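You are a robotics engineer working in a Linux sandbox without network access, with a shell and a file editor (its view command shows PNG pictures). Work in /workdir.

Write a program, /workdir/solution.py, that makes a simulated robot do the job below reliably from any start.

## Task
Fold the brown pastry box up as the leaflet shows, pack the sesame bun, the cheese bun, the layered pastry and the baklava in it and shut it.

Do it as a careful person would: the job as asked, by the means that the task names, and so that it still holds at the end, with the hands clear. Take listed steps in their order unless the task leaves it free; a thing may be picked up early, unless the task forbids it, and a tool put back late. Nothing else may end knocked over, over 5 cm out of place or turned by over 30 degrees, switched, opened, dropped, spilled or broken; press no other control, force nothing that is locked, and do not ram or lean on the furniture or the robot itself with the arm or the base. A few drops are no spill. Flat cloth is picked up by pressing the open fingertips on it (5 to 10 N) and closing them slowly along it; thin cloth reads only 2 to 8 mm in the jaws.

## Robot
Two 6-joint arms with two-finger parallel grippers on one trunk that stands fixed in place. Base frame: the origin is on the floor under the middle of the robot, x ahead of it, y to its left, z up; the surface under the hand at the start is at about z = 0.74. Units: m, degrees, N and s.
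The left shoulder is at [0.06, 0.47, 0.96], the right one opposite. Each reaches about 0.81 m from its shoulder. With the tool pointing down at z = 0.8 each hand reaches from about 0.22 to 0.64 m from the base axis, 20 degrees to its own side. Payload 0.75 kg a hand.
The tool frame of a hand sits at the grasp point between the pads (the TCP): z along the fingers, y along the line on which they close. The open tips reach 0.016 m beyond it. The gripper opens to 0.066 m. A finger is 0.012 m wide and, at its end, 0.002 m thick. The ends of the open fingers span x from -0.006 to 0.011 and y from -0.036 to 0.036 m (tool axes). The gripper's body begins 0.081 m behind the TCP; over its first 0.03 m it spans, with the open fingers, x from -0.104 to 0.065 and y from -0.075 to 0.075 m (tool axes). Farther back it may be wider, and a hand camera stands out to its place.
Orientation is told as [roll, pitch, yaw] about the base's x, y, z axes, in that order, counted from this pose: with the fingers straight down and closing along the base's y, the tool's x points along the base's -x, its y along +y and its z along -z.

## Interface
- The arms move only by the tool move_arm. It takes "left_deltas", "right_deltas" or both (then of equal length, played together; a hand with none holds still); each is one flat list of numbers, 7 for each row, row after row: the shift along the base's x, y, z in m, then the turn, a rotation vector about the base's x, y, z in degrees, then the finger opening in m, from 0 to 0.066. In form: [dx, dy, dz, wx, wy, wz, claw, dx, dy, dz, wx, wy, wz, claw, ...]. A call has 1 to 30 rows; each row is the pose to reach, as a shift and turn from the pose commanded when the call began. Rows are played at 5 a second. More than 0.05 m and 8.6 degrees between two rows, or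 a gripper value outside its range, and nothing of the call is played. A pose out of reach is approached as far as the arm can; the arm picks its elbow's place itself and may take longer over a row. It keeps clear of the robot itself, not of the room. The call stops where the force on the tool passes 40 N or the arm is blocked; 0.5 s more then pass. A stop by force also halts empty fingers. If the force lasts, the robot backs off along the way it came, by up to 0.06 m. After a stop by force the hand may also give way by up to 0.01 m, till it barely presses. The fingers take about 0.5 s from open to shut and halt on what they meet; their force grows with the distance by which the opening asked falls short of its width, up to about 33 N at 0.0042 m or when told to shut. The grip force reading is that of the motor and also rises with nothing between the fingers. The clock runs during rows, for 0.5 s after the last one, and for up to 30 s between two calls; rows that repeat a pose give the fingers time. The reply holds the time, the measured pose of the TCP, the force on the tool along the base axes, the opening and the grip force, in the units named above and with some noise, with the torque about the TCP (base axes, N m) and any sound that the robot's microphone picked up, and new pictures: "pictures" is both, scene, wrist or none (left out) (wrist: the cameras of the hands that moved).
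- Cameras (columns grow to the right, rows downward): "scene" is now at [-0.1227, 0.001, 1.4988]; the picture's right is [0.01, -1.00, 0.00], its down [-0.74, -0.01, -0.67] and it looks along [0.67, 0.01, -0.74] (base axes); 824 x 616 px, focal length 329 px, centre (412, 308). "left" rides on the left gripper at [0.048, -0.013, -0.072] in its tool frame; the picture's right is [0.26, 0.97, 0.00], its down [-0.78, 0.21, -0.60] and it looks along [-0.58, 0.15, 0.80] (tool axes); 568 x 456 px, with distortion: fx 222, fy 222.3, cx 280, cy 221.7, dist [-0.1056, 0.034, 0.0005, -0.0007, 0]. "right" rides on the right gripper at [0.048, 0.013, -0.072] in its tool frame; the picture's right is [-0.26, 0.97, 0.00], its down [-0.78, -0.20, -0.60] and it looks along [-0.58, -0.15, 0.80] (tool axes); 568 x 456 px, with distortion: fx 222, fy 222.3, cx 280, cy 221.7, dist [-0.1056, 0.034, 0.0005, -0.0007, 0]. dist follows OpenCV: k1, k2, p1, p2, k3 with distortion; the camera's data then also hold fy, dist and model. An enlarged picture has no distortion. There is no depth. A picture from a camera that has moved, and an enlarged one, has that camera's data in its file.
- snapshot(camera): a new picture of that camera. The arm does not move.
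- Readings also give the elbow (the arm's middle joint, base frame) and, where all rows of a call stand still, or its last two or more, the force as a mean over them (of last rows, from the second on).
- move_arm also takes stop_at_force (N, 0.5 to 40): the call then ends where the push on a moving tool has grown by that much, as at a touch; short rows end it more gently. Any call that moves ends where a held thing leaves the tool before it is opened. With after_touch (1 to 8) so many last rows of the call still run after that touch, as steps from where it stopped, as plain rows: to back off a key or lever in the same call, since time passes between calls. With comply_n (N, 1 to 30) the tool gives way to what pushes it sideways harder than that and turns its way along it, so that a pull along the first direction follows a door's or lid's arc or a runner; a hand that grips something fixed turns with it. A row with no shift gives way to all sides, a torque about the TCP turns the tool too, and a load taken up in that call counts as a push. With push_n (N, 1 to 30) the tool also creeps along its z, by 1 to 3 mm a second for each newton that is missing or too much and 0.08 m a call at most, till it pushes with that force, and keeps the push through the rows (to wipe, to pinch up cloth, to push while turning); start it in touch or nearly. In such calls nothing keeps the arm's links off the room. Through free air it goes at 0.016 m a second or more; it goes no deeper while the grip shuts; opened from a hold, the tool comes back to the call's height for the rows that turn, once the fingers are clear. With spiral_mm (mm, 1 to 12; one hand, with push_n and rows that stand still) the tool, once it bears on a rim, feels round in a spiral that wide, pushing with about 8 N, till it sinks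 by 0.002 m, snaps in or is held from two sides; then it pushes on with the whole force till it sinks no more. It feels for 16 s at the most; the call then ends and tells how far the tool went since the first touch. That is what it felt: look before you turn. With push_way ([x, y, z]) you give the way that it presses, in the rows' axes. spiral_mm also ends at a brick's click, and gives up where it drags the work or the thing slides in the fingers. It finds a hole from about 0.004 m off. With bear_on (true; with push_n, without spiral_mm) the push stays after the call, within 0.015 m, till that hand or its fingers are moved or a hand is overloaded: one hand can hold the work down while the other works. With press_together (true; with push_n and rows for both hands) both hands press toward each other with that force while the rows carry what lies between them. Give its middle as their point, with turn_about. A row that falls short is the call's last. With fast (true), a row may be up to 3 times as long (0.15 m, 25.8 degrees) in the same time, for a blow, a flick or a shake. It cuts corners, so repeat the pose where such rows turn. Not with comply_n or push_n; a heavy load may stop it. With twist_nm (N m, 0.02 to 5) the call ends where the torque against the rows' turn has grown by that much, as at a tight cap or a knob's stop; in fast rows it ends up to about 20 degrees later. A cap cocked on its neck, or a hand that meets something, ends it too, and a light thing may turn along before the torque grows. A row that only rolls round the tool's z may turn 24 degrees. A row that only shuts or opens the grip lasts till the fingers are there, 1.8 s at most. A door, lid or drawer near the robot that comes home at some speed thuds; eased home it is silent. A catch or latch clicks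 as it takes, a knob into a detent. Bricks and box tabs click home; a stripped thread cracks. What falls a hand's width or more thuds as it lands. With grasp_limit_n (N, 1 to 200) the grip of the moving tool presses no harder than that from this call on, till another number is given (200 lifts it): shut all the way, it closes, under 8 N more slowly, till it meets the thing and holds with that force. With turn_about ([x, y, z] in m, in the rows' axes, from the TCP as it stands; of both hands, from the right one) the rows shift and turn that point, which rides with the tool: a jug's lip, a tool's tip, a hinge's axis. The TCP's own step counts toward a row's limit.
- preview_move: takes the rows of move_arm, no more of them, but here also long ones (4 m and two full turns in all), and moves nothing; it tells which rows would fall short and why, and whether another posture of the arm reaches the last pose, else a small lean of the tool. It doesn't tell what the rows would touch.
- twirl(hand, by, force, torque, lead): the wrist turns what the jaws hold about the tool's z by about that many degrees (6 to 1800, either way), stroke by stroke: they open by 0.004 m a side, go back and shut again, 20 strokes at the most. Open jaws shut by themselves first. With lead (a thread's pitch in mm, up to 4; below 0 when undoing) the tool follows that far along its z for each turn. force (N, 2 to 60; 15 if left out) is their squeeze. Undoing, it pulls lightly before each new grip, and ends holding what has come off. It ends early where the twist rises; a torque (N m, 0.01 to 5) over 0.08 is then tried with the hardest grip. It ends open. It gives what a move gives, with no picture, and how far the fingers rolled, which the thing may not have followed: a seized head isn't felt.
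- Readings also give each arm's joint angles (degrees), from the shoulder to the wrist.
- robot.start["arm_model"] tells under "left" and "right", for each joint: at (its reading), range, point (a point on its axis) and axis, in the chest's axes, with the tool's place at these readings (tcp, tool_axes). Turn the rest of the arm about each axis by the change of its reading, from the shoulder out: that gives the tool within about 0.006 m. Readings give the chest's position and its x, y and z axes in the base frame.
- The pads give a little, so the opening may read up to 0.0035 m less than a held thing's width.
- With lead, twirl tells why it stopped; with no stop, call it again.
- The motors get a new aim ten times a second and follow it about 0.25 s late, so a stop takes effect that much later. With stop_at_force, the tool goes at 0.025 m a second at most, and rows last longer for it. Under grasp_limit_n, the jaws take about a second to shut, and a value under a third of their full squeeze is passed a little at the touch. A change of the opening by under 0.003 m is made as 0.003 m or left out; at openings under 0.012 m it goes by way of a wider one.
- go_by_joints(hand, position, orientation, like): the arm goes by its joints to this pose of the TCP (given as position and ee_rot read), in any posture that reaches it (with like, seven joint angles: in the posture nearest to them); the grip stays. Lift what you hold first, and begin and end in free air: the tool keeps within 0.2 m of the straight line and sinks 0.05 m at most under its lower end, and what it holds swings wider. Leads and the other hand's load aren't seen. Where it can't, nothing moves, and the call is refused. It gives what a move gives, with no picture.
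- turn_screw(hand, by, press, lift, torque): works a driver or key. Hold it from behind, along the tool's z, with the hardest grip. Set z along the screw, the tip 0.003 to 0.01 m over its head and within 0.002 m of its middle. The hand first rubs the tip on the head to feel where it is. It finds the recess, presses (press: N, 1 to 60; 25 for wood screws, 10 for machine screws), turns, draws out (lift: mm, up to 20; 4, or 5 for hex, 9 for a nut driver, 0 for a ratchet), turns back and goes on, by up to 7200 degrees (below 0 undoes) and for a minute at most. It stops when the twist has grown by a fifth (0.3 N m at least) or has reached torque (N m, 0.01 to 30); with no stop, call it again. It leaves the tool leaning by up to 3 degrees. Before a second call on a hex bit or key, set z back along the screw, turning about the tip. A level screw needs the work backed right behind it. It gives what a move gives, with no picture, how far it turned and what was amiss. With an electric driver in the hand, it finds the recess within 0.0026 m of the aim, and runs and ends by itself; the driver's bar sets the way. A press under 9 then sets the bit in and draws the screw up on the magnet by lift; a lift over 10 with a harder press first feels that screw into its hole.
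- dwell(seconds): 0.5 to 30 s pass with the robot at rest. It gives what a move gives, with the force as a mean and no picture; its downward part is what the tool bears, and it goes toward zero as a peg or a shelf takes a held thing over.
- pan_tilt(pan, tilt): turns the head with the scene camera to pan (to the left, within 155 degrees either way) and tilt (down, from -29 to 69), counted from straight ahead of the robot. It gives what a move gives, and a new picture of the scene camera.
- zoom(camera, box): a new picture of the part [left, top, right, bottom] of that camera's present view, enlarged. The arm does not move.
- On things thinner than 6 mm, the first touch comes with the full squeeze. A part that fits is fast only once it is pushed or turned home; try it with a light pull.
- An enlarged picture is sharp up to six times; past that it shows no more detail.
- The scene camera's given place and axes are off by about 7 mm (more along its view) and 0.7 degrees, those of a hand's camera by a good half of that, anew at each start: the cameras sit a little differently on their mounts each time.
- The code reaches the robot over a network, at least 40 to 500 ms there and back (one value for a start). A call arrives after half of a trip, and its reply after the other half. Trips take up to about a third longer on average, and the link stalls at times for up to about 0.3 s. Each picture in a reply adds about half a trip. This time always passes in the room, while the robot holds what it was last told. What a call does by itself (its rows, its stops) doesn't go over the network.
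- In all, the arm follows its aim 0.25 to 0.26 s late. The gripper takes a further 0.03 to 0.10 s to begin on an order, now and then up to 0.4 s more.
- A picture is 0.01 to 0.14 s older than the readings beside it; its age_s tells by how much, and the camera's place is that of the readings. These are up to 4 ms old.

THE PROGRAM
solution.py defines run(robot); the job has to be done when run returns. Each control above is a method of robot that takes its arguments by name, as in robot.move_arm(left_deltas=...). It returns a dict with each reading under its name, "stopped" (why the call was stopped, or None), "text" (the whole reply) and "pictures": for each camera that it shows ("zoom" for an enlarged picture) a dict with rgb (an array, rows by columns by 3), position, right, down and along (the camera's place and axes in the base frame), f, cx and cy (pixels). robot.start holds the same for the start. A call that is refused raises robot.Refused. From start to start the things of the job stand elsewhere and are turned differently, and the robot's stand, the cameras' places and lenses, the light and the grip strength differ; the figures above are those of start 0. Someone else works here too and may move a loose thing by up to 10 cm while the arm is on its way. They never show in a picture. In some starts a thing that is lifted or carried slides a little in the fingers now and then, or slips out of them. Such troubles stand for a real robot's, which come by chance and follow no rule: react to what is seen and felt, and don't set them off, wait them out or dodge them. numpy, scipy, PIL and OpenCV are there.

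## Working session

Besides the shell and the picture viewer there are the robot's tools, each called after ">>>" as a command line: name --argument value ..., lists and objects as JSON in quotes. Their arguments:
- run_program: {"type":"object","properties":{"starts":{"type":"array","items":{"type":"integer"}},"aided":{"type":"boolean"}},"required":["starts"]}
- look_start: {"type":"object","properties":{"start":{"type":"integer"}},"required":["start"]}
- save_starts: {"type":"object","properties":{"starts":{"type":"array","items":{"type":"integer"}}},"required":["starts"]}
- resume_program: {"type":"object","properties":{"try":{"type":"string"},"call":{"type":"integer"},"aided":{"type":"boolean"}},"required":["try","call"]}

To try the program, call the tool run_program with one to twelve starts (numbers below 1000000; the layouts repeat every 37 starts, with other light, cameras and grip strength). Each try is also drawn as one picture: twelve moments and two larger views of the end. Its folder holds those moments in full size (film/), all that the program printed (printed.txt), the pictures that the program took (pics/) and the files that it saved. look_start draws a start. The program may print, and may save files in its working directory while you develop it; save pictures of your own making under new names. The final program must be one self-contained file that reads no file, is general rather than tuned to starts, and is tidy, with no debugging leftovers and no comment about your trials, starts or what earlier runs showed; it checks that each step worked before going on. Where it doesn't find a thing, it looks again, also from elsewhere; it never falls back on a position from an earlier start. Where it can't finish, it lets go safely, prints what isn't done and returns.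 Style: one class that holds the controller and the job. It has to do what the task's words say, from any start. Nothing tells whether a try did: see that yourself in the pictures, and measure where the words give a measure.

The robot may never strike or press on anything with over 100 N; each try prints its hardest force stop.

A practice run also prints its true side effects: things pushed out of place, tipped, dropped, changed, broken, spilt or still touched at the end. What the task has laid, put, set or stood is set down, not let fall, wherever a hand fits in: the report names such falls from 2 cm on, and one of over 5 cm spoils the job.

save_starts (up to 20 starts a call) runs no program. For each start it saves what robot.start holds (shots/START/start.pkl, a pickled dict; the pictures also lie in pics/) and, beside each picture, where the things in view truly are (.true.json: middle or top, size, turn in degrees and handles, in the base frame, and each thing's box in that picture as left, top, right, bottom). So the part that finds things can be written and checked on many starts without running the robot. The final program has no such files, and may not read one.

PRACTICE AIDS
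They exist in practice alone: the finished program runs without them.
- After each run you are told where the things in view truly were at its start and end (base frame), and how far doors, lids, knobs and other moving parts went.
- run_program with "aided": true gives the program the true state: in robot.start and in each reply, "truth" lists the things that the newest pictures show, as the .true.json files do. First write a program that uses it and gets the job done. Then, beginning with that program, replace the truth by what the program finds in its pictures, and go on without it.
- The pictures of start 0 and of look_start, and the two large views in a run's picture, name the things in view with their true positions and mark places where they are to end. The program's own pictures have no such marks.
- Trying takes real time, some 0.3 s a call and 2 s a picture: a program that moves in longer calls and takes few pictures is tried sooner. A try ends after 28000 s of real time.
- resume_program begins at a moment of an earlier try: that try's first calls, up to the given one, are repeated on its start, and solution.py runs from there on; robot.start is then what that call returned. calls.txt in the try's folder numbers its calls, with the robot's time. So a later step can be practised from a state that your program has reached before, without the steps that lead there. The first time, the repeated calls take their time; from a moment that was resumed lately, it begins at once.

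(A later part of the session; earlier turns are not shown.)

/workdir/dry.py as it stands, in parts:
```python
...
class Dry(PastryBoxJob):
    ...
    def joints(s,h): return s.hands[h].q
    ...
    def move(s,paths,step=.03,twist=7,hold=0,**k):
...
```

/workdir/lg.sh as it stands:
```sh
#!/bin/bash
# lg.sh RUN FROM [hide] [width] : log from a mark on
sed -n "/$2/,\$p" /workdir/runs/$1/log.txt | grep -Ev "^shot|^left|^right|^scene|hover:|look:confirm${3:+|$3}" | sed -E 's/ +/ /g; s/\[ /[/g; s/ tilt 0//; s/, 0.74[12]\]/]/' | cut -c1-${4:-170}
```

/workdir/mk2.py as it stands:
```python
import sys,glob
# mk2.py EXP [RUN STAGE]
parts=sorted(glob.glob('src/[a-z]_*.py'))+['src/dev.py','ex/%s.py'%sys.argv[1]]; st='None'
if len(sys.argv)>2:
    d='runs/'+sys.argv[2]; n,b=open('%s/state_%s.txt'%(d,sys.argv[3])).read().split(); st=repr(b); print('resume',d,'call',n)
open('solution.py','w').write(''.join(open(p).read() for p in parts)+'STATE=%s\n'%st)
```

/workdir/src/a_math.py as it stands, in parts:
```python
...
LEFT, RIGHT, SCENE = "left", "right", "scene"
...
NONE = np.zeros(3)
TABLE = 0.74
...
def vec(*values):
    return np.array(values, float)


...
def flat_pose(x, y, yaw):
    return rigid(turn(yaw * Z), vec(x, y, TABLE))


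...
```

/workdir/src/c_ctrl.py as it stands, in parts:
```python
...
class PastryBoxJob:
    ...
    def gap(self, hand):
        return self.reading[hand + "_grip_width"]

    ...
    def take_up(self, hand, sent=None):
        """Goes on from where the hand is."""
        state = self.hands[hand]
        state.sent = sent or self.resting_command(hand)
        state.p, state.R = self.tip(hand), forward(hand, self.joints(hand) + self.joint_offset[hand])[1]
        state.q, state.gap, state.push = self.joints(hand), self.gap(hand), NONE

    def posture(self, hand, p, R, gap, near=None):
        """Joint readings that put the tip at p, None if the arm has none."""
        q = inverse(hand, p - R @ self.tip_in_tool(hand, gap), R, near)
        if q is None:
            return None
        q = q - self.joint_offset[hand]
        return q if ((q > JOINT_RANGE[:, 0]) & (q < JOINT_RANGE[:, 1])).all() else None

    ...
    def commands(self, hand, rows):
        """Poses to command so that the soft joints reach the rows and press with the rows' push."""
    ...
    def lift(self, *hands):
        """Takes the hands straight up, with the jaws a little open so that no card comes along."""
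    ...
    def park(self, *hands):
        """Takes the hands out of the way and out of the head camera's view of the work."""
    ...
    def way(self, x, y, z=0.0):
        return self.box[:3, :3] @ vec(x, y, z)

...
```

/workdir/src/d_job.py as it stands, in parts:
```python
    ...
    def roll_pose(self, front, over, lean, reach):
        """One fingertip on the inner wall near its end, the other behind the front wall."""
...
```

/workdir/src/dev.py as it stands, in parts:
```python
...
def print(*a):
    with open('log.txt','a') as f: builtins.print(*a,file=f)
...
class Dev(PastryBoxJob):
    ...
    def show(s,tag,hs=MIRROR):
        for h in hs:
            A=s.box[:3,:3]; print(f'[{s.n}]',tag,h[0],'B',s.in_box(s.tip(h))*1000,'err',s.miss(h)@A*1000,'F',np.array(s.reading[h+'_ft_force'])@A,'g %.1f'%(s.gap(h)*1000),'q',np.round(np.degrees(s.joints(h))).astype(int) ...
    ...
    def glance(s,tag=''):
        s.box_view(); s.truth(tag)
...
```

>>> run_program --starts '[38,50,53,56]' --aided true

```text
start 38: the program ran to its end; ended at 638 s after 244 calls; force stops 0; side effects: none; picture: runs/076_start38/film.png
truly, at the start (base frame, m): brown pastry box middle [0.452, 0.129, 0.741], turned -12.0 degrees; sesame bun middle [0.425, -0.237, 0.759], turned -153.0 degrees; brown pastry box inside top [0.452, 0.131, 0.743], turned -12.0 degrees; cheese bun middle [0.399, -0.367, 0.759], turned -153.0 degrees; layered pastry middle [0.352, -0.274, 0.757], turned -153.0 degrees; baklava middle [0.472, -0.33, 0.756], turned -153.0 degrees; pastry pan middle [0.412, -0.302, 0.744], turned -153.0 degrees; brown pastry box left front ear middle [0.317, 0.038, 0.741], turned to -0.0 degrees (shut 90.0, open 0.0); brown pastry box wall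 top middle [0.421, -0.016, 0.741], turned to -0.0 degrees (shut 90.0, open 0.0); brown pastry box front wall middle [0.427, 0.013, 0.741], turned to -0.0 degrees (shut 90.0, open 0.0); brown pastry box inner wall middle [0.415, -0.045, 0.741], turned to -0.0 degrees (shut 90.0, open 0.0); brown pastry box left side middle [0.341, 0.153, 0.741], turned to 0.0 degrees (shut 90.0, open 0.0); brown pastry box right front ear middle [0.538, -0.01, 0.741], turned to -0.0 degrees (shut 90.0, open 0.0); brown pastry box left back ear middle [0.366, 0.268, 0.741], turned to 0.0 degrees (shut 90.0, open 0.0); brown pastry box right side middle [0.563, 0.105, 0.741], turned to 0.0 degrees (shut 90.0, open 0.0); brown pastry box back wall middle [0.477, 0.245, 0.741], turned to -0.0 degrees (shut 90.0, open 0.0)
truly, at the end (base frame, m): brown pastry box middle [0.354, 0.144, 0.741], turned -1.0 degrees; sesame bun middle [0.425, -0.237, 0.759], turned -153.0 degrees; brown pastry box inside top [0.354, 0.146, 0.743], turned -1.0 degrees; cheese bun middle [0.399, -0.367, 0.759], turned -153.0 degrees; layered pastry middle [0.352, -0.274, 0.757], turned -153.0 degrees; baklava middle [0.472, -0.33, 0.756], turned -153.0 degrees; brown pastry box lid flap middle [0.358, 0.484, 0.742], turned to -0.0 degrees (shut 90.0, open 0.0); brown pastry box left lid wing middle [0.254, 0.38, 0.743], turned to 1.2 degrees (shut 90.0, open 0.0); brown pastry box lid middle [0.357, 0.375, 0.743], turned to -1.8 degrees (shut 90.0, open 0.0); brown pastry box right lid wing middle [0.459, 0.378, 0.743], turned to 0.1 degrees (shut 90.0, open 0.0); pastry pan middle [0.412, -0.302, 0.744], turned -153.0 degrees; brown pastry box left back ear middle [0.298, 0.234, 0.768], turned to 88.1 degrees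 (shut 90.0, open 0.0); brown pastry box back wall middle [0.355, 0.262, 0.742], turned to 1.5 degrees (shut 90.0, open 0.0); brown pastry box right back ear middle [0.412, 0.233, 0.768], turned to 87.7 degrees (shut 90.0, open 0.0)
truly, parts that move: brown pastry box left front ear turns from 90 (shut) to 0 (open) degrees: -0 at the start, -76.5 to 152.2 on the way, 87.7 at the end; brown pastry box wall top turns from 90 (shut) to 0 (open) degrees: -0 at the start, -0.1 to 73.8 on the way, 34.1 at the end; brown pastry box front wall turns from 90 (shut) to 0 (open) degrees: -0 at the start, -2 to 90.5 on the way, 51.3 at the end; brown pastry box inner wall turns from 90 (shut) to 0 (open) degrees: -0 at the start, -0 to 110.1 on the way, 59.6 at the end; brown pastry box left side turns from 90 (shut) to 0 (open) degrees: 0 at the start, 0 to 160.4 on the way, 90.5 at the end; brown pastry box right front ear turns from 90 (shut) to 0 (open) degrees: -0 at the start, -78.9 to 152.6 on the way, 87.7 at the end; brown pastry box left back ear turns from 90 (shut) to 0 (open) degrees: 0 at the start, -76.5 to 155.3 on the way, 88.1 at the end; brown pastry box right side turns from 90 (shut) to 0 (open) degrees: 0 at the start, 0 to 161.3 on the way, 90.5 at the end

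start 50: the program ran to its end; ended at 1134 s after 393 calls; force stops 0; side effects: none; picture: runs/076_start50/film.png
truly, at the start (base frame, m): brown pastry box middle [0.521, 0.216, 0.741], turned 9.0 degrees; sesame bun middle [0.482, -0.166, 0.759], turned -14.0 degrees; brown pastry box inside top [0.521, 0.218, 0.743], turned 9.0 degrees; cheese bun middle [0.587, -0.085, 0.759], turned -14.0 degrees; layered pastry middle [0.561, -0.186, 0.757], turned -14.0 degrees; baklava middle [0.507, -0.065, 0.756], turned -14.0 degrees; brown pastry box left side middle [0.409, 0.199, 0.741], turned to 0.0 degrees (shut 90.0, open 0.0); brown pastry box left front ear middle [0.428, 0.082, 0.741], turned to -0.0 degrees (shut 90.0, open 0.0); brown pastry box left back ear middle [0.391, 0.315, 0.741], turned to 0.0 degrees (shut 90.0, open 0.0); brown pastry box front wall middle [0.539, 0.099, 0.741], turned to -0.0 degrees (shut 90.0, open 0.0); brown pastry box wall top middle [0.544, 0.07, 0.741], turned to -0.0 degrees (shut 90.0, open 0.0); brown pastry box back wall middle [0.502, 0.333, 0.741], turned to -0.0 degrees (shut 90.0, open 0.0); brown pastry box inner wall middle [0.549, 0.041, 0.741], turned to -0.0 degrees (shut 90.0, open 0.0); brown pastry box right side middle [0.633, 0.234, 0.741], turned to 0.0 degrees (shut 90.0, open 0.0); pastry pan middle [0.534, -0.125, 0.744], turned -14.0 degrees; brown pastry box left lid wing middle [0.383, 0.432, 0.741], turned to 0.0 degrees (shut 90.0, open 0.0)
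truly, at the end (base frame, m): brown pastry box middle [0.344, 0.106, 0.741], turned -1.0 degrees; brown pastry box inside top [0.344, 0.108, 0.743], turned -1.0 degrees; brown pastry box left back ear middle [0.289, 0.196, 0.768], turned to 89.5 degrees (shut 90.0, open 0.0); brown pastry box back wall middle [0.346, 0.199, 0.768], turned to 87.6 degrees (shut 90.0, open 0.0); brown pastry box right back ear middle [0.403, 0.194, 0.768], turned to 89.5 degrees (shut 90.0, open 0.0)
truly, parts that move: brown pastry box left side turns from 90 (shut) to 0 (open) degrees: 0 at the start, -0.1 to 160.6 on the way, 89.9 at the end; brown pastry box left front ear turns from 90 (shut) to 0 (open) degrees: -0 at the start, -77.2 to 152.2 on the way, 89.6 at the end; brown pastry box left back ear turns from 90 (shut) to 0 (open) degrees: 0 at the start, -77.2 to 154.3 on the way, 89.5 at the end; brown pastry box front wall turns from 90 (shut) to 0 (open) degrees: -0 at the start, -1.8 to 90.4 on the way, 89.5 at the end; brown pastry box wall top turns from 90 (shut) to 0 (open) degrees: -0 at the start, -0.1 to 95.1 on the way, 91 at the end; brown pastry box back wall turns from 90 (shut) to 0 (open) degrees: -0 at the start, -0 to 87.6 on the way, 87.6 at the end; brown pastry box inner wall turns from 90 (shut) to 0 (open) degrees: -0 at the start, -0 to 110.2 on the way, 88.3 at the end; brown pastry box right side turns from 90 (shut) to 0 (open) degrees: 0 at the start, 0 to 161.5 on the way, 90.1 at the end

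start 53: the program ran to its end; ended at 637 s after 251 calls; force stops 0; side effects: none; picture: runs/076_start53/film.png
truly, at the start (base frame, m): brown pastry box middle [0.282, 0.054, 0.741], turned 11.0 degrees; sesame bun middle [0.353, -0.289, 0.759], turned -114.0 degrees; brown pastry box inside top [0.282, 0.055, 0.743], turned 11.0 degrees; cheese bun middle [0.415, -0.405, 0.759], turned -114.0 degrees; layered pastry middle [0.32, -0.364, 0.757], turned -114.0 degrees; baklava middle [0.448, -0.33, 0.756], turned -114.0 degrees; brown pastry box front wall middle [0.304, -0.063, 0.741], turned to -0.0 degrees (shut 90.0, open 0.0); brown pastry box wall top middle [0.309, -0.092, 0.741], turned to -0.0 degrees (shut 90.0, open 0.0); brown pastry box inner wall middle [0.315, -0.121, 0.741], turned to -0.0 degrees (shut 90.0, open 0.0); brown pastry box left front ear middle [0.192, -0.083, 0.741], turned to -0.0 degrees (shut 90.0, open 0.0); brown pastry box right front ear middle [0.415, -0.041, 0.741], turned to -0.0 degrees (shut 90.0, open 0.0); brown pastry box left side middle [0.171, 0.033, 0.741], turned to 0.0 degrees (shut 90.0, open 0.0); brown pastry box right side middle [0.393, 0.074, 0.741], turned to 0.0 degrees (shut 90.0, open 0.0); brown pastry box back wall middle [0.26, 0.17, 0.741], turned to -0.0 degrees (shut 90.0, open 0.0); brown pastry box left back ear middle [0.149, 0.148, 0.741], turned to 0.0 degrees (shut 90.0, open 0.0); brown pastry box right back ear middle [0.371, 0.19, 0.741], turned to 0.0 degrees (shut 90.0, open 0.0)
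truly, at the end (base frame, m): brown pastry box middle [0.359, 0.145, 0.741], turned -1.0 degrees; sesame bun middle [0.353, -0.289, 0.759], turned -114.0 degrees; brown pastry box inside top [0.359, 0.147, 0.743], turned -1.0 degrees; cheese bun middle [0.415, -0.405, 0.759], turned -114.0 degrees; layered pastry middle [0.32, -0.364, 0.757], turned -114.0 degrees; baklava middle [0.448, -0.33, 0.756], turned -114.0 degrees; brown pastry box lid flap middle [0.362, 0.485, 0.744], turned to 0.1 degrees (shut 90.0, open 0.0); brown pastry box left lid wing middle [0.258, 0.381, 0.744], turned to 1.3 degrees (shut 90.0, open 0.0); brown pastry box lid middle [0.361, 0.376, 0.744], turned to -2.1 degrees (shut 90.0, open 0.0); pastry pan middle [0.384, -0.347, 0.744], turned -114.0 degrees; brown pastry box right lid wing middle [0.464, 0.379, 0.744], turned to 0.1 degrees (shut 90.0, open 0.0); red napkin middle [0.529, 0.625, 0.761], its own corners [[0.513, 0.625, 0.751], [0.618, 0.63, 0.741], [0.481, 0.562, 0.752], [0.424, 0.611, 0.741]], 18% lying open; brown pastry box left back ear middle [0.303, 0.235, 0.768], turned to 87.9 degrees (shut 90.0, open 0.0); brown pastry box back wall middle [0.36, 0.263, 0.742], turned to 2.1 degrees (shut 90.0, open 0.0); brown pastry box right back ear middle [0.417, 0.234, 0.768], turned to 86.9 degrees (shut 90.0, open 0.0)
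truly, parts that move: brown pastry box front wall turns from 90 (shut) to 0 (open) degrees: -0 at the start, -1.3 to 90.4 on the way, 51.3 at the end; brown pastry box wall top turns from 90 (shut) to 0 (open) degrees: -0 at the start, -0.1 to 73.6 on the way, 34.5 at the end; brown pastry box inner wall turns from 90 (shut) to 0 (open) degrees: -0 at the start, -0 to 109.1 on the way, 58.7 at the end; brown pastry box left front ear turns from 90 (shut) to 0 (open) degrees: -0 at the start, -77.8 to 152.9 on the way, 87.4 at the end; brown pastry box right front ear turns from 90 (shut) to 0 (open) degrees: -0 at the start, -78.9 to 148.3 on the way, 87.3 at the end; brown pastry box left side turns from 90 (shut) to 0 (open) degrees: 0 at the start, 0 to 160.8 on the way, 90.1 at the end; brown pastry box right side turns from 90 (shut) to 0 (open) degrees: 0 at the start, 0 to 161.4 on the way, 90 at the end; brown pastry box back wall turns from 90 (shut) to 0 (open) degrees: -0 at the start, -0 to 17.9 on the way, 2.1 at the end

start 56: the program ran to its end; ended at 655 s after 259 calls; force stops 0; side effects: none; picture: runs/076_start56/film.png
truly, at the start (base frame, m): brown pastry box middle [0.419, 0.117, 0.741], turned 35.0 degrees; sesame bun middle [0.539, -0.251, 0.759], turned 135.0 degrees; brown pastry box inside top [0.418, 0.119, 0.743], turned 35.0 degrees; cheese bun middle [0.407, -0.267, 0.759], turned 135.0 degrees; layered pastry middle [0.481, -0.193, 0.757], turned 135.0 degrees; baklava middle [0.465, -0.325, 0.756], turned 135.0 degrees; brown pastry box left side middle [0.325, 0.053, 0.741], turned to 0.0 degrees (shut 90.0, open 0.0); brown pastry box left front ear middle [0.392, -0.044, 0.741], turned to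 -0.0 degrees (shut 90.0, open 0.0); brown pastry box left back ear middle [0.259, 0.15, 0.741], turned to 0.0 degrees (shut 90.0, open 0.0); brown pastry box front wall middle [0.486, 0.02, 0.741], turned to -0.0 degrees (shut 90.0, open 0.0); brown pastry box back wall middle [0.352, 0.215, 0.741], turned to -0.0 degrees (shut 90.0, open 0.0); brown pastry box wall top middle [0.503, -0.005, 0.741], turned to -0.0 degrees (shut 90.0, open 0.0); brown pastry box inner wall middle [0.519, -0.029, 0.741], turned to -0.0 degrees (shut 90.0, open 0.0); brown pastry box right side middle [0.512, 0.181, 0.741], turned to -0.0 degrees (shut 90.0, open 0.0); brown pastry box right front ear middle [0.578, 0.084, 0.741], turned to -0.0 degrees (shut 90.0, open 0.0); pastry pan middle [0.473, -0.259, 0.744], turned 135.0 degrees
truly, at the end (base frame, m): brown pastry box middle [0.357, 0.148, 0.741], turned 1.0 degrees; sesame bun middle [0.539, -0.251, 0.759], turned 135.0 degrees; brown pastry box inside top [0.357, 0.149, 0.743], turned 1.0 degrees; cheese bun middle [0.407, -0.267, 0.759], turned 135.0 degrees; layered pastry middle [0.481, -0.193, 0.757], turned 135.0 degrees; baklava middle [0.465, -0.325, 0.756], turned 135.0 degrees; brown pastry box lid flap middle [0.349, 0.487, 0.742], turned to 0.1 degrees (shut 90.0, open 0.0); brown pastry box left lid wing middle [0.249, 0.38, 0.743], turned to 1.3 degrees (shut 90.0, open 0.0); brown pastry box lid middle [0.352, 0.379, 0.742], turned to -1.7 degrees (shut 90.0, open 0.0); brown pastry box right lid wing middle [0.454, 0.385, 0.742], turned to 0.1 degrees (shut 90.0, open 0.0); brown pastry box left back ear middle [0.297, 0.236, 0.768], turned to 86.8 degrees (shut 90.0, open 0.0); brown pastry box back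 wall middle [0.354, 0.266, 0.742], turned to 1.4 degrees (shut 90.0, open 0.0); brown pastry box right back ear middle [0.412, 0.238, 0.768], turned to 87.5 degrees (shut 90.0, open 0.0); pastry pan middle [0.473, -0.259, 0.744], turned 135.0 degrees
truly, parts that move: brown pastry box left side turns from 90 (shut) to 0 (open) degrees: 0 at the start, 0 to 160.6 on the way, 89.8 at the end; brown pastry box left front ear turns from 90 (shut) to 0 (open) degrees: -0 at the start, -77.2 to 153.2 on the way, 89.6 at the end; brown pastry box left back ear turns from 90 (shut) to 0 (open) degrees: 0 at the start, -77.1 to 153.1 on the way, 86.8 at the end; brown pastry box front wall turns from 90 (shut) to 0 (open) degrees: -0 at the start, -1.3 to 90.5 on the way, 89.6 at the end; brown pastry box back wall turns from 90 (shut) to 0 (open) degrees: -0 at the start, -0 to 16.8 on the way, 1.4 at the end; brown pastry box wall top turns from 90 (shut) to 0 (open) degrees: -0 at the start, -0.1 to 79 on the way, 78.7 at the end; brown pastry box inner wall turns from 90 (shut) to 0 (open) degrees: -0 at the start, -0 to 109.6 on the way, 100.4 at the end; brown pastry box right side turns from 90 (shut) to 0 (open) degrees: -0 at the start, -0 to 161.2 on the way, 89.8 at the end
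```

```bash
cd /workdir; for s in 38 50 53 56; do echo "== $s"; grep -E "=====|FAILED|DONE|Starting|STOPPED|SOUND|Trace" runs/076_start$s/log.txt | cut -c1-110 | tr '\n' ';' | sed 's/=====//g'; echo; done; for s in 38 50 56; do echo "== $s"; ./lg.sh 076_start$s/ 's3 call' 'grip_wall|release_wall|lead:|bring_to|tipping|hold_floor|press_down' 150 | sed -n '1,/s4 call/p' | head -18; done
```

```text
== 38
 s0 call 0 t 0.0; s1 call 19 t 68.3; s2 call 112 t 262.6; s3 call 153 t 393.6;FAILED building the front wall the inner wall does not stay rolled over;
== 50
 s0 call 0 t 0.0; s1 call 19 t 73.0; s2 call 119 t 307.3; s3 call 160 t 448.2;SOUND ['heard: click, click']; s4 call 213 t 588.7; s5 call 244 t 690.4; s6 call 278 t 827.4; s7 call 289 t 871.3; s8 call 373 t 1071.2; end call 392 t 1125.4;DONE t 1125.4;
== 53
 s0 call 0 t 0.0; s1 call 19 t 65.6; s2 call 110 t 252.1; s3 call 160 t 398.1;FAILED building the front wall the inner wall does not stay rolled over;
== 56
 s0 call 0 t 0.0; s1 call 19 t 69.0; s2 call 121 t 273.7; s3 call 162 t 404.9;FAILED building the front wall the inner wall does not stay rolled over;
== 38
===== s3 call 153 t 393.6
 > look:check [181] true [0.355, 0.149] -1.0 est-true [-7. -1.8] -0.8 q 0.91 fw=19.2/20 top=0.3/-1 bw=2/0 lid=-1/0 S+=90/89 S-=89/88 W-=1/0 E+f=86/86 
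[189] roll_inner_wall:1343 r B [4.3 -90.1 103.5] err [4.3 -3.5 -0. ] F [-3.1 -6.3 2.4] g 63.8 q [52 36 87 41 32 23]
[190] roll_inner_wall:1347 r B [0.8 -76.7 22.9] err [0.8 5.8 2.4] F [4.7 10.1 -4.3] g 14.1 q [71 58 56 -33 58 87]
[191] roll_inner_wall:1348 r B [0.8 -82. 23.1] err [0.8 0.5 2.6] F [-3.7 -10.9 3.9] g 8.3 q [71 58 55 -33 60 87]
[192] draw_down:1360 r B [0.9 -82. 23.1] err [0.9 0.5 2.6] F [-4. -10.9 3.5] g 8.3 q [71 58 55 -33 60 87]
[193] draw_down:1362 r B [0.8 -81.4 22.4] err [0.8 1.1 10.4] F [-7.1 -18.1 21.3] g 8.3 q [71 59 54 -33 61 87]
[194] roll_inner_wall:1353 r B [-1. -60.4 18.4] err [-1. 0.1 0.4] F [0.7 1.3 -2.2] g 50.4 q [71 59 55 -33 60 87]
 > look:check [198] true [0.359, 0.15] 0.0 est-true [-6.6 -2. ] 0.2 q 0.93 fw=51.5/50 top=51.0/45 in=63.3/72 bw=2/0 lid=-2/0 S+=90/89 S-=90/88 W-=1/0 
[206] roll_inner_wall:1343 r B [-1.2 -49.7 49.7] err [-1.2 -5.4 -10.3] F [-3.3 -5.4 1.3] g 64.3 q [53 48 78 52 29 13]
[207] roll_inner_wall:1347 r B [9.5 -69.4 16.6] err [9.5 13.1 -3.9] F [6. 12.8 -8.6] g 44.2 q [69 58 56 -33 57 87]
[208] roll_inner_wall:1348 r B [9. -69.1 16.1] err [9. 13.4 -4.4] F [-0.1 -7.9 -2.6] g 44.2 q [70 59 54 -32 59 85]
[209] roll_inner_wall:1353 r B [4.8 -65.4 23.2] err [4.8 -4.9 -3.3] F [1.2 -1. -3.6] g 50.2 q [70 58 55 -32 59 84]
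 > look:check [213] true [0.357, 0.148] 0.0 est-true [-6.5 -2.3] -0.4 q 0.94 fw=51.3/51 top=35.0/27 in=59.6/69 bw=2/0 lid=-2/0 S+=90/89 S-=90/88 W-=1/
[221] roll_inner_wall:1343 r B [-0. -52.1 53.5] err [-0. -6.9 -11.4] F [-2.4 -6.6 1.8] g 64.3 q [54 47 80 51 28 15]
[222] roll_inner_wall:1347 r B [11.5 -72.9 14. ] err [11.5 9.6 -6.5] F [8.4 15.5 -9. ] g 44.0 q [69 58 57 -33 58 88]
[223] roll_inner_wall:1348 r B [11.3 -72.7 13.9] err [11.3 9.8 -6.6] F [-0.8 -8.2 -2.7] g 44.0 q [70 59 56 -33 58 87]
[224] roll_inner_wall:1353 r B [5.1 -65.1 23.8] err [5.1 -4.6 -2.7] F [1.3 -1.4 -3.5] g 50.1 q [70 58 56 -33 59 86]
== 50
===== s3 call 160 t 448.2
SETTLE left [-1. -3.5 -0.5]
 > look:check [188] true [0.349, 0.145] 0.0 est-true [1.2 -1.3] -0.0 q 0.89 fw=18.8/18 in=0.1/4 lid=-1/0 S+=90/89 S-=89/87 W-=1/0 E+f=86/87 E+b=88/88 
SETTLE left [2.6 4.4 -2.4]
SETTLE right [-0.9 -3. -0. ]
[196] roll_inner_wall:1343 r B [3.9 -87.6 103.2] err [3.9 -1.1 -0.3] F [-3.3 -5.9 0.8] g 64.0 q [52 37 87 41 34 22]
[197] roll_inner_wall:1347 r B [0.9 -74.5 23.5] err [0.9 8. 3. ] F [4.2 9. -2.6] g 15.2 q [71 57 58 -34 58 87]
[198] roll_inner_wall:1348 r B [1.4 -80.6 23.2] err [1.4 1.9 2.7] F [-4.3 -10.3 5.8] g 8.3 q [71 58 56 -33 60 86]
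[199] draw_down:1360 r B [1.4 -80.2 23.2] err [1.4 2.3 2.7] F [-4.2 -10.3 5.3] g 8.9 q [71 58 56 -33 60 86]
SOUND ['heard: click, click']
[200] draw_down:1362 r B [3.1 -79.9 15.6] err [3.1 2.6 3.6] F [-1.6 -6. 11.3] g 9.2 q [71 59 56 -34 60 86]
[201] roll_inner_wall:1353 r B [1.9 -60.5 16.5] err [1.9 0. -1.5] F [0.3 1.8 -2.1] g 50.2 q [71 58 57 -34 60 86]
SETTLE left [-1.7 -3.8 3.9]
 > look:check [205] true [0.352, 0.147] 1.0 est-true [1.6 -0.9] 0.9 q 0.92 fw=89.6/88 top=79.4/74 in=99.7/104 bw=1/0 lid=-1/0 S+=90/89 S-=90/87 W-=1/0
SETTLE right [-1.1 2.9 -0.5]
[210] seat_tabs:1371 r B [-4.3 -81.3 56.1] err [-4.3 0.1 -2.4] F [2. 5.3 28.9] g 60.1 q [55 45 74 30 39 124]
 > look:check [213] true [0.352, 0.144] 1.0 est-true [1.1 -1.4] 0.7 q 0.89 fw=89.5/88 top=95.0/66 in=84.2/117 bw=1/0 lid=-1/0 S+=90/89 S-=90/87 W-=1/0
===== s4 call 213 t 588.7
== 56
===== s3 call 162 t 404.9
SETTLE right [-2.6 -0.9 -1.2]
 > look:check [190] true [0.351, 0.145] 0.0 est-true [3.5 -0.3] 0.2 q 0.83 fw=19.4/20 in=0.0/-1 bw=2/0 lid=-1/0 S+=90/86 S-=89/88 W-=1/0 E+f=84/87 E+b
[198] roll_inner_wall:1343 r B [3.4 -89.4 104.7] err [3.4 -2.9 1.2] F [-3. -5.2 0.8] g 63.4 q [51 37 86 40 36 26]
[199] roll_inner_wall:1347 r B [0.7 -77. 23. ] err [0.7 5.5 2.5] F [2.8 7.4 -5.8] g 14.8 q [70 57 57 -35 59 91]
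[200] roll_inner_wall:1348 r B [1.2 -82.6 23.4] err [1.2 -0.1 2.9] F [-5.1 -12. 7.1] g 8.4 q [70 58 56 -34 61 89]
[201] draw_down:1360 r B [1.3 -82.5 23.4] err [1.3 0. 2.9] F [-5.3 -11.7 6.9] g 8.4 q [70 58 56 -34 61 89]
[202] draw_down:1362 r B [1.7 -82.2 23. ] err [1.7 0.3 11. ] F [-9.5 -18.2 22.8] g 8.5 q [71 59 55 -35 62 90]
[203] roll_inner_wall:1353 r B [-0.3 -60. 17.9] err [-0.3 0.5 -0.1] F [0.2 0.8 -2. ] g 50.5 q [71 59 56 -34 60 90]
 > look:check [207] true [0.353, 0.147] 1.0 est-true [3.9 0. ] 0.9 q 0.81 fw=89.7/87 top=74.7/89 in=104.2/68 bw=2/0 lid=-2/0 S+=90/86 S-=90/88 W-=1/0 
SETTLE right [-4. 1.6 0.2]
[215] roll_inner_wall:1343 r B [0.2 -49.6 52.3] err [0.2 -5.2 -7.7] F [-3.1 -3.7 1.4] g 64.6 q [53 49 77 50 32 17]
[216] roll_inner_wall:1347 r B [3.7 -84.2 20.1] err [3.7 -1.7 -0.4] F [3.1 8.5 -3.7] g 11.3 q [70 58 57 -35 59 89]
[217] roll_inner_wall:1348 r B [3.8 -85.3 20.1] err [3.8 -2.8 -0.4] F [-6.7 -13.8 5.4] g 8.5 q [70 59 55 -34 61 88]
[218] draw_down:1360 r B [3.9 -85.2 20.1] err [3.9 -2.7 -0.4] F [-5.9 -12.3 4.7] g 8.5 q [70 59 55 -34 61 88]
[219] draw_down:1362 r B [4.5 -85. 19.9] err [4.5 -2.5 7.9] F [-8.9 -17.3 19.6] g 8.5 q [70 59 55 -35 61 89]
[220] roll_inner_wall:1353 r B [4. -62.4 18.2] err [4. -1.9 0.2] F [1.4 1.1 -3.1] g 49.6 q [70 59 55 -35 60 88]
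SETTLE right [3.8 -2.1 1.1]
```

View /workdir/runs/076_start50/film.png

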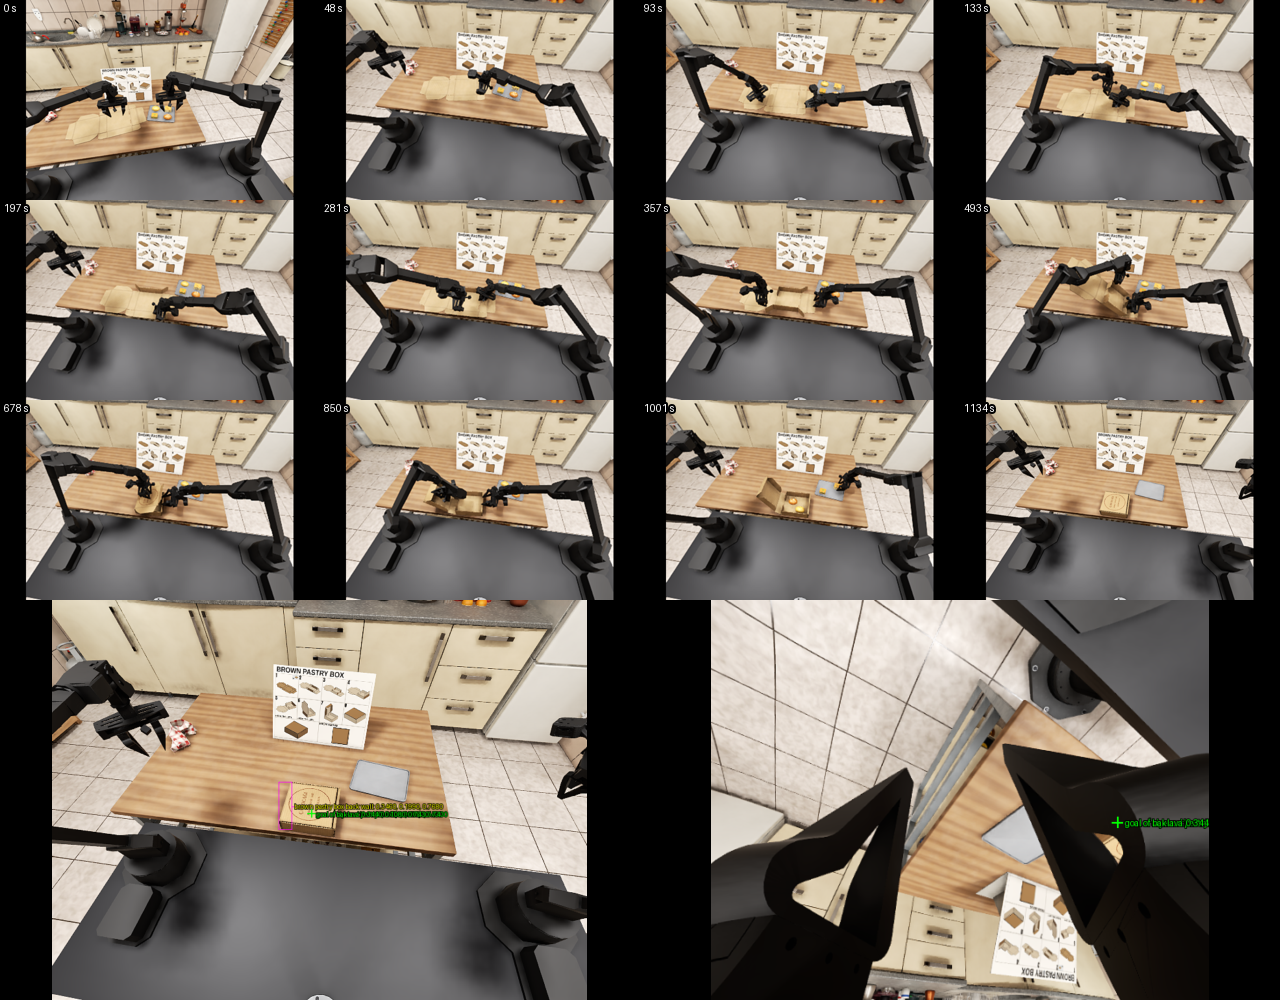

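```bash
cd /workdir && ./lg.sh 076_start50/ 's4 call' 'grip_wall|release_wall|lead:|bring_to|SETTLE|look_down_on|hold_front' 400 | sed -E 's/ (fw|top|in|S[+-]|E[+-][fb])=[^ ]*//g; s/ q \[.*//' | cut -c1-150 | grep -v 'pack_one'
```

```text
===== s4 call 213 t 588.7
[218] crease_back_wall:1400 l B [1.1 45.1 178.4] err [1.1 2.3 0.1] F [0.5 -1.2 2.7] g 8.6
[219] crease_back_wall:1401 l B [2.6 -85.2 29.4] err [2.6 2.8 -0.6] F [-3.4 5.2 0.1] g 8.6
 > look:check [223] true [0.354, 0.147] 1.0 est-true [1.5 -0.8] 0.2 q 0.70 bw=17/15 lid=-1/1 W-=1/0
[227] press_down:1079 r B [1. -86.3 61.3] err [0.6 0.2 1.6] F [-2.4 -2.8 18.7] g 60.1
[232] raise_lid:1428 l B [-0.3 -2.5 188.6] err [-0.3 1.8 -0.2] F [-3.5 4.4 -0.5] g 65.7
[233] raise_lid:1429 l B [0. 222.2 193.2] err [0. -0.7 -0.2] F [2.9 -0.4 0.3] g 65.7
[234] raise_lid:1430 l B [-1.9 256.5 269.5] err [-1.9 -2.3 -0.9] F [-0.4 -0.7 -1.7] g 65.7
 > look:check [236] true [0.354, 0.147] 1.0 est-true [0.5 -1.6] 0.8 q 0.74 bw=17?/39 lid=16?/14 W-=1?/0
[240] crease_lid:1456 l B [1.1 -5. 102.4] err [1.1 2.2 -0.8] F [-2.7 3.6 0.7] g 41.6
[241] crease_lid:1457 l B [1.5 244.5 136.1] err [1.5 0.1 -2.1] F [-2.6 -1.4 1.6] g 41.6
 > look:check [244] true [0.354, 0.147] 0.0 est-true [0.9 -1.5] 0.2 q 0.76 bw=46/45 lid=38?/39 flap=-42/0 W-=1?/0
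===== s5 call 244 t 690.4
[249] fold_wing:1479 l B [-110.3 144.3 177.5] err [0.7 0.5 -1.3] F [0.5 -1.2 1.6] g 2.0
[250] fold_wing:1480 l B [-62.1 122.9 181. ] err [0.8 -1.6 0.1] F [-2. 1.2 -1.2] g 2.3
[251] fold_wing:1483 l B [-93.7 106.6 224.2] err [0.2 0.1 -1.1] F [0.3 0.2 -1.5] g 16.2
 > look:check [254] true [0.352, 0.148] 1.0 est-true [0.8 -1.7] 1.4 q 0.83 bw=45/45 lid=37?/38 flap=-42/-36 W-=74/73
[257] fold_wing:1479 l B [-92.7 115. 180.5] err [0.6 0.8 -2.1] F [2.3 -3.1 0.4] g 2.0
[258] fold_wing:1480 l B [-51.2 136.4 179.2] err [-1.5 -0.2 -0.4] F [2.7 -2.5 -0.8] g 2.0
[259] fold_wing:1483 l B [-82.3 86.2 216.7] err [0.9 0.9 -1.7] F [-1.5 4.7 -0.7] g 15.8
 > look:check [262] true [0.35, 0.149] 3.0 est-true [1. -1.6] 2.7 q 0.81 bw=45/44 lid=36/37 flap=-43/-36 W-=90/89
[265] fold_wing:1479 l B [110.5 151.2 178.2] err [-0.5 0.9 0.9] F [6. -2. -0.6] g 2.0
[266] fold_wing:1480 l B [65.3 132.3 181.3] err [2.5 1.2 1.1] F [4.8 -3.2 -0.6] g 2.0
[267] fold_wing:1483 l B [93.7 115.6 220.4] err [-0.2 0.6 -5. ] F [-0.5 1.1 -2.8] g 16.2
 > look:check [270] true [0.349, 0.149] 3.0 est-true [1.2 -1.1] 3.1 q 0.81 bw=43/42 lid=38/39 flap=-43/-36 W+=75/77 W-=90?/89
[273] fold_wing:1479 l B [90.9 121.4 180.6] err [0.3 1.2 -0.4] F [6.4 -3.9 -1. ] g 1.7
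[274] fold_wing:1480 l B [51.9 147.7 176.4] err [2.2 4.5 -0.8] F [4.3 -3.3 0.7] g 2.3
[275] fold_wing:1483 l B [82.8 93. 215.8] err [-0.3 -0.1 -1.8] F [-3.8 4.8 -1.4] g 15.8
 > look:check [278] true [0.349, 0.149] 3.0 est-true [0.6 -0.8] 3.2 q 0.78 bw=43?/41 lid=38/39 flap=-43/-46 W+=90/92 W-=90?/89
===== s6 call 278 t 827.4
[281] bend_flap:1501 l B [0.2 182.4 221.7] err [0.2 0.3 -1.2] F [0.2 0.3 1.8] g 1.7
[283] bend_flap:1502 l B [-0.5 251.5 125.9] err [-0.5 -1.9 -2.1] F [-1.7 0.3 1.3] g 2.0
[284] bend_flap:1504 l B [0.1 152.8 227.8] err [0.1 1.1 -1.6] F [-2.8 4. 0.5] g 30.0
 > look:check [287] true [0.349, 0.15] 3.0 est-true [0.3 -1.5] 3.3 q 0.78 bw=43?/32 lid=26/29 flap=80/80 W+=90/92 W-=90?/89
===== s7 call 289 t 871.3
 > look:check [299] true [0.348, 0.103] 1.0 est-true [0.5 -1.8] 0.4 q 0.73 bw=33/32 lid=26/27 flap=80/80 W+=90/92 W-=90/89
 pastries [('bun', '0.93', 'r0.04', 'che [1.3 -4.3] dyaw -1 B[234.1 -198.9 19. ]'), ('bak', '0.93', 'r0.17', 'bak [1.6 -3.6] dyaw -1 B[153.2 -183.3 16
 carry bun [31. 29.] swing -11 tip 0 tool [3.9 47. -88.2]
 down bun 0.96 ses [1.1 -3.6] dyaw 0 B[133.5 -285.2 19. ]
 down bun 0.97 ses [1.1 -3.4] dyaw -0 B[133.5 -285.2 19. ]
 > look:check [317] true [0.348, 0.103] 1.0 est-true [0.6 -1.8] 0.4 q 0.72 bw=33/32 lid=26/27 flap=80/80 W+=90/92 W-=90/89
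 pastries [('bun', '0.69', 'r0.21', 'ses [-0.3 -2.8] dyaw -14 B[27.7 32.6 18. ]'), ('bun', '0.93', 'r0.04', 'che [1.2 -4.3] dyaw -0 B[234. -198.9 19. 
 carry bun [-31. -31.] swing -11 tip 0 tool [-0.3 40.7 -91.4]
 down bun 0.95 che [1.2 -4.5] dyaw 2 B[234. -198.9 19. ]
 down bun 0.97 che [0.9 -4.3] dyaw 1 B[234. -198.9 19. ]
 > look:check [335] true [0.346, 0.102] 0.0 est-true [0.6 -1.9] -0.5 q 0.77 bw=33/31 lid=26/28 flap=80/80 W+=90/92 W-=90/89
 pastries [('bun', '0.71', 'r0.21', 'ses [0.3 -2.1] dyaw -3 B[28.1 33.1 18. ]'), ('bun', '0.70', 'r0.08', 'che [-0.7 -1.8] dyaw -1 B[-33.3 -27.4 18. ]
 carry layered pastry [-34. 40.] swing -10 tip 0 tool [0.4 40.7 -91.4]
 down layered pastry 0.91 lay [1. -4.4] dyaw -0 B[221.2 -296.1 17. ]
 down layered pastry 0.95 lay [1. -4.3] dyaw -0 B[221.2 -296.1 17. ]
 > look:check [353] true [0.345, 0.101] 0.0 est-true [1.1 -1.3] -0.7 q 0.76 bw=33/30 lid=26/29 flap=80/80 W+=90/92 W-=90/89
 pastries [('bun', '0.70', 'r0.22', 'ses [-0.2 -2.3] dyaw -9 B[27.5 33.6 18. ]'), ('lay', '0.69', 'r0.14', 'lay [0.4 -1.6] dyaw 1 B[-35.5 39.9 16. ]')
 carry baklava [37. -37.] swing -10 tip 0 tool [8.9 14.7 -98.5]
 down baklava 0.94 bak [1.9 -3.3] dyaw -0 B[159. -178.8 16. ]
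 down baklava 0.98 bak [1.8 -2.8] dyaw -0 B[159. -178.8 16. ]
 > look:check [372] true [0.345, 0.101] 0.0 est-true [1.2 -1.3] -0.6 q 0.77 bw=33/30 lid=26/29 flap=80/80 W+=90/92 W-=90/89
 pastries [('bak', '0.73', 'r0.18', 'bak [-0.6 -2. ] dyaw -0 B[35.2 -34.3 15. ]'), ('lay', '0.69', 'r0.14', 'lay [0.3 -1.9] dyaw 1 B[-35.6 39.9 16. ]'
===== s8 call 373 t 1071.2
[377] close_lid:1636 r B [0.7 -98.5 29. ] err [0.7 -1. -1. ] F [-2.7 -4.7 1.5] g 50.2
[380] close_lid:1637 l B [1.5 -17. 100.7] err [1.5 2. -0.7] F [-2.2 3.2 0.5] g 39.9
[381] close_lid:1640 l B [1.4 -17.2 100.7] err [1.4 1.7 -0.7] F [-2.2 4.1 0.8] g 39.9
 > look:close_lid [382] true [0.345, 0.103] -1.0 est-true [-0.5 -3.2] -1.2 q 0.78 bw=33?/88 lid=68/70 flap=80/80 W+=90/92 W-=90/89
[383] close_lid:1643 r B [2.1 -97.7 95.6] err [2.1 -0.1 -1.7] F [-0.3 -0.9 -2.9] g 50.2
[384] close_lid:1646 r B [3.3 -73.8 84.6] err [3.3 -3.1 -0.9] F [-2. -6. 1.7] g 50.2
[385] close_lid:1647 l B [2.1 -24.6 77.9] err [2.1 1.7 0.7] F [-1.7 3.4 1.5] g 40.3
[385] close_lid:1647 r B [2.7 -78.1 67.7] err [2.7 -2.3 -1.5] F [0.6 -0.8 2.1] g 50.2
[386] close_lid:1649 r B [0.2 -149.6 119.3] err [0.2 0.4 -0.7] F [2.7 1.7 -2.1] g 50.2
[387] close_lid:1650 l B [1.8 -59.1 58.7] err [1.8 -0.6 1.4] F [-0.7 1.7 1.3] g 39.9
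[388] close_lid:1652 l B [0.8 -57.8 52.9] err [0.8 0.7 -1.8] F [2. -0.1 10.9] g 39.9
[389] close_lid:1653 l B [0.9 -57. 77.6] err [0.9 -0.3 0.2] F [0.2 0.8 -2.7] g 39.9
 > look:check [392] true [0.344, 0.106] -1.0 est-true [-0. -1.7] -0.9 q 0.77 bw=88/86 lid=92/94 flap=87/90 W+=90/92 W-=90/89
===== end call 392 t 1125.4
 > end [393] true [0.344, 0.106] -1.0 est-true [-0. -1.7] -0.9 bw=88/86 lid=92?/94 flap=87?/90 W+=90?/92 W-=90?/89
DONE t 1125.4
```

```bash
cd /workdir
cat > ex/f1.py <<'E'
def setup(b):
    b.n=189; b.box=flat_pose(.348,.1472,-.8); b.folds[FRONT]=20
    b.take_up(LEFT); b.hands[LEFT].push=-18*Z
    st=b.hands[RIGHT]; st.finger=1; b.take_up(RIGHT); vars(st).update(b.roll_pose(80,12,35,.042)); st.q=b.posture(RIGHT,st.p,st.R,st.gap,b.joints(RIGHT))
    out,reached=b.commands(RIGHT,[b.roll_pose(88,12,35,.042)]); vars(st).update(reached); st.sent=out[-1][:2]
    b.show('start')
def roll(b,limit):
    stages = ((35, 35, 0.043), (55, 34, 0.043), (75, 32, 0.043), (90, 26, 0.042), (105, 18, 0.042), (120, 10, 0.042),
              (135, 5, 0.042), (150, 2, 0.042), (160, 0, 0.041), (170, 0, 0.038), (180, 0, 0.034))
    path = [b.roll_pose(90, *stage) for stage in stages for _ in range(1 + (stage[0] >= 120))]
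    b.move({RIGHT: path}, step=0.01, twist=6, grasp_limit_n=limit); gf(b)
def gf(b): print('   grip',b.reading['right_gripper_force'],b.gap(RIGHT))
def finish(b):
    held = b.hands[RIGHT].p
    b.move({RIGHT: [dict(push=NONE), dict(gap=0.014, p=held + b.way(0, 0.003)), {}, {}, dict(gap=0.05, p=held + b.way(0, 0.022, 0.006)), {}]})
    b.lift(RIGHT); b.park(RIGHT); b.glance('end')
E
cp ex/f1.py ex/f0.py; cat >> ex/f1.py <<'E'
def experiment(b):
    setup(b); roll(b,200)
    b.move({RIGHT: dict(gap=0.0)}, hold=6, grasp_limit_n=7); gf(b)
    b.move({RIGHT: dict(p=vec(*b.hands[RIGHT].p[:2], TABLE + 0.012), push=-7 * Z)}, step=0.003, hold=2); gf(b)
    finish(b)
E
python3 mk2.py f1 076_start38 s3; sed -n '188,192p' runs/076_start38/calls.txt | cut -c1-150
```

```text
resume runs/076_start38 call 153
188 467.3 s move_arm
189 470.4 s move_arm
190 476.3 s move_arm
191 478.1 s move_arm
192 479.5 s move_arm
```

>>> resume_program --try "076_start38" --call 189 --aided true

```text
start 38: the program ran to its end; ended at 489 s after 7 calls; force stops 0; side effects: pastry box is still touched; picture: runs/077_start38/film.png
truly, at the start (base frame, m): brown pastry box middle [0.452, 0.129, 0.741], turned -12.0 degrees; sesame bun middle [0.425, -0.237, 0.759], turned -153.0 degrees; brown pastry box inside top [0.452, 0.131, 0.743], turned -12.0 degrees; cheese bun middle [0.399, -0.367, 0.759], turned -153.0 degrees; layered pastry middle [0.352, -0.274, 0.757], turned -153.0 degrees; baklava middle [0.472, -0.33, 0.756], turned -153.0 degrees; pastry pan middle [0.412, -0.302, 0.744], turned -153.0 degrees; brown pastry box left front ear middle [0.317, 0.038, 0.741], turned to -0.0 degrees (shut 90.0, open 0.0); brown pastry box wall top middle [0.421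, -0.016, 0.741], turned to -0.0 degrees (shut 90.0, open 0.0); brown pastry box front wall middle [0.427, 0.013, 0.741], turned to -0.0 degrees (shut 90.0, open 0.0); brown pastry box inner wall middle [0.415, -0.045, 0.741], turned to -0.0 degrees (shut 90.0, open 0.0); brown pastry box left side middle [0.341, 0.153, 0.741], turned to 0.0 degrees (shut 90.0, open 0.0); brown pastry box right front ear middle [0.538, -0.01, 0.741], turned to -0.0 degrees (shut 90.0, open 0.0); brown pastry box left back ear middle [0.366, 0.268, 0.741], turned to 0.0 degrees (shut 90.0, open 0.0); brown pastry box right side middle [0.563, 0.105, 0.741], turned to 0.0 degrees (shut 90.0, open 0.0); brown pastry box back wall middle [0.477, 0.245, 0.741], turned to -0.0 degrees (shut 90.0, open 0.0)
truly, at the end (base frame, m): brown pastry box middle [0.356, 0.151, 0.741], turned 0.0 degrees; sesame bun middle [0.425, -0.237, 0.759], turned -153.0 degrees; brown pastry box inside top [0.356, 0.153, 0.743], turned 0.0 degrees; cheese bun middle [0.399, -0.367, 0.759], turned -153.0 degrees; layered pastry middle [0.352, -0.274, 0.757], turned -153.0 degrees; baklava middle [0.472, -0.33, 0.756], turned -153.0 degrees; brown pastry box left back ear middle [0.299, 0.24, 0.768], turned to 88.1 degrees (shut 90.0, open 0.0); brown pastry box right back ear middle [0.413, 0.241, 0.768], turned to 87.7 degrees (shut 90.0, open 0.0); brown pastry box back wall middle [0.356, 0.269, 0.742], turned to 1.6 degrees (shut 90.0, open 0.0); brown pastry box left side middle [0.269, 0.151, 0.768], turned to 90.0 degrees (shut 90.0, open 0.0); brown pastry box right side middle [0.442, 0.151, 0.768], turned to 90.1 degrees (shut 90.0, open 0.0); brown pastry box left front ear middle [0.299, 0.062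, 0.768], turned to 87.3 degrees (shut 90.0, open 0.0); brown pastry box right front ear middle [0.413, 0.062, 0.768], turned to 87.3 degrees (shut 90.0, open 0.0); brown pastry box inner wall middle [0.356, 0.053, 0.797], turned to 59.0 degrees (shut 90.0, open 0.0); brown pastry box front wall middle [0.356, 0.043, 0.762], turned to 51.0 degrees (shut 90.0, open 0.0); brown pastry box wall top middle [0.356, 0.027, 0.786], turned to 52.1 degrees (shut 90.0, open 0.0)
truly, parts that move: brown pastry box left front ear turns from 90 (shut) to 0 (open) degrees: -0 at the start, -76.5 to 152.2 on the way, 87.3 at the end; brown pastry box wall top turns from 90 (shut) to 0 (open) degrees: -0 at the start, -0.1 to 71.3 on the way, 52.1 at the end; brown pastry box front wall turns from 90 (shut) to 0 (open) degrees: -0 at the start, -2 to 90.2 on the way, 51 at the end; brown pastry box inner wall turns from 90 (shut) to 0 (open) degrees: -0 at the start, -0 to 104.3 on the way, 59 at the end; brown pastry box left side turns from 90 (shut) to 0 (open) degrees: 0 at the start, 0 to 160.4 on the way, 90 at the end; brown pastry box right front ear turns from 90 (shut) to 0 (open) degrees: -0 at the start, -78.9 to 152.6 on the way, 87.3 at the end; brown pastry box left back ear turns from 90 (shut) to 0 (open) degrees: 0 at the start, -76.5 to 155.3 on the way, 88.1 at the end; brown pastry box right side turns from 90 (shut) to 0 (open) degrees: 0 at the start, 0 to 161.3 on the way, 90.1 at the end
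```

```bash
cd /workdir; d=$(ls -d runs/* | tail -1); echo $d; cut -c1-190 $d/log.txt
```

```text
runs/077_start38
[189] start l B [-0.9 31.   4.2] err [0. 0. 0.] F [-0.9  3.3 24.5] g 0.0 q [ 33  32 111  37  39  89]
[189] start r B [  3.9 -90.4 103.4] err [ 3.9 -3.8 -0.1] F [-2.8 -5.6  1.1] g 63.8 q [52 36 87 41 32 23]
[190] roll:1786 r B [  0.5 -78.5  22.7] err [0.5 4.  2.2] F [ 4.7 10.4 -6. ] g 12.8 q [ 71  58  56 -33  58  87]
   grip 7.7 0.0128
[191] experiment:1794 r B [  0.6 -78.3  22.7] err [0.6 4.2 2.2] F [ -5.1 -12.7   5.5] g 13.0 q [ 71  59  54 -32  61  86]
   grip 7.3 0.013
[192] experiment:1795 r B [  2.1 -76.9  13.6] err [2.1 5.6 1.6] F [-0.5 -3.9  9.8] g 13.8 q [ 71  60  53 -33  60  87]
   grip 7.4 0.0138
[193] finish:1790 r B [ -0.9 -58.2  18.8] err [-0.9  2.3  0.8] F [ 1.2  6.3 -3.2] g 50.2 q [ 71  59  56 -33  58  87]
  > end [196] true [0.356, 0.151, 0.741] 0.0 tilt 0 est-true [-8.  -3.8] -0.8  fw=51.0/20 top=52.1/0 in=59.0/0 bw=2/0 lid=-2?/0 S+=90/89 S-=90/88 W-=1?/0 E+f=87/86 E+b=88/88 E-f=87/85 E-b=88
```

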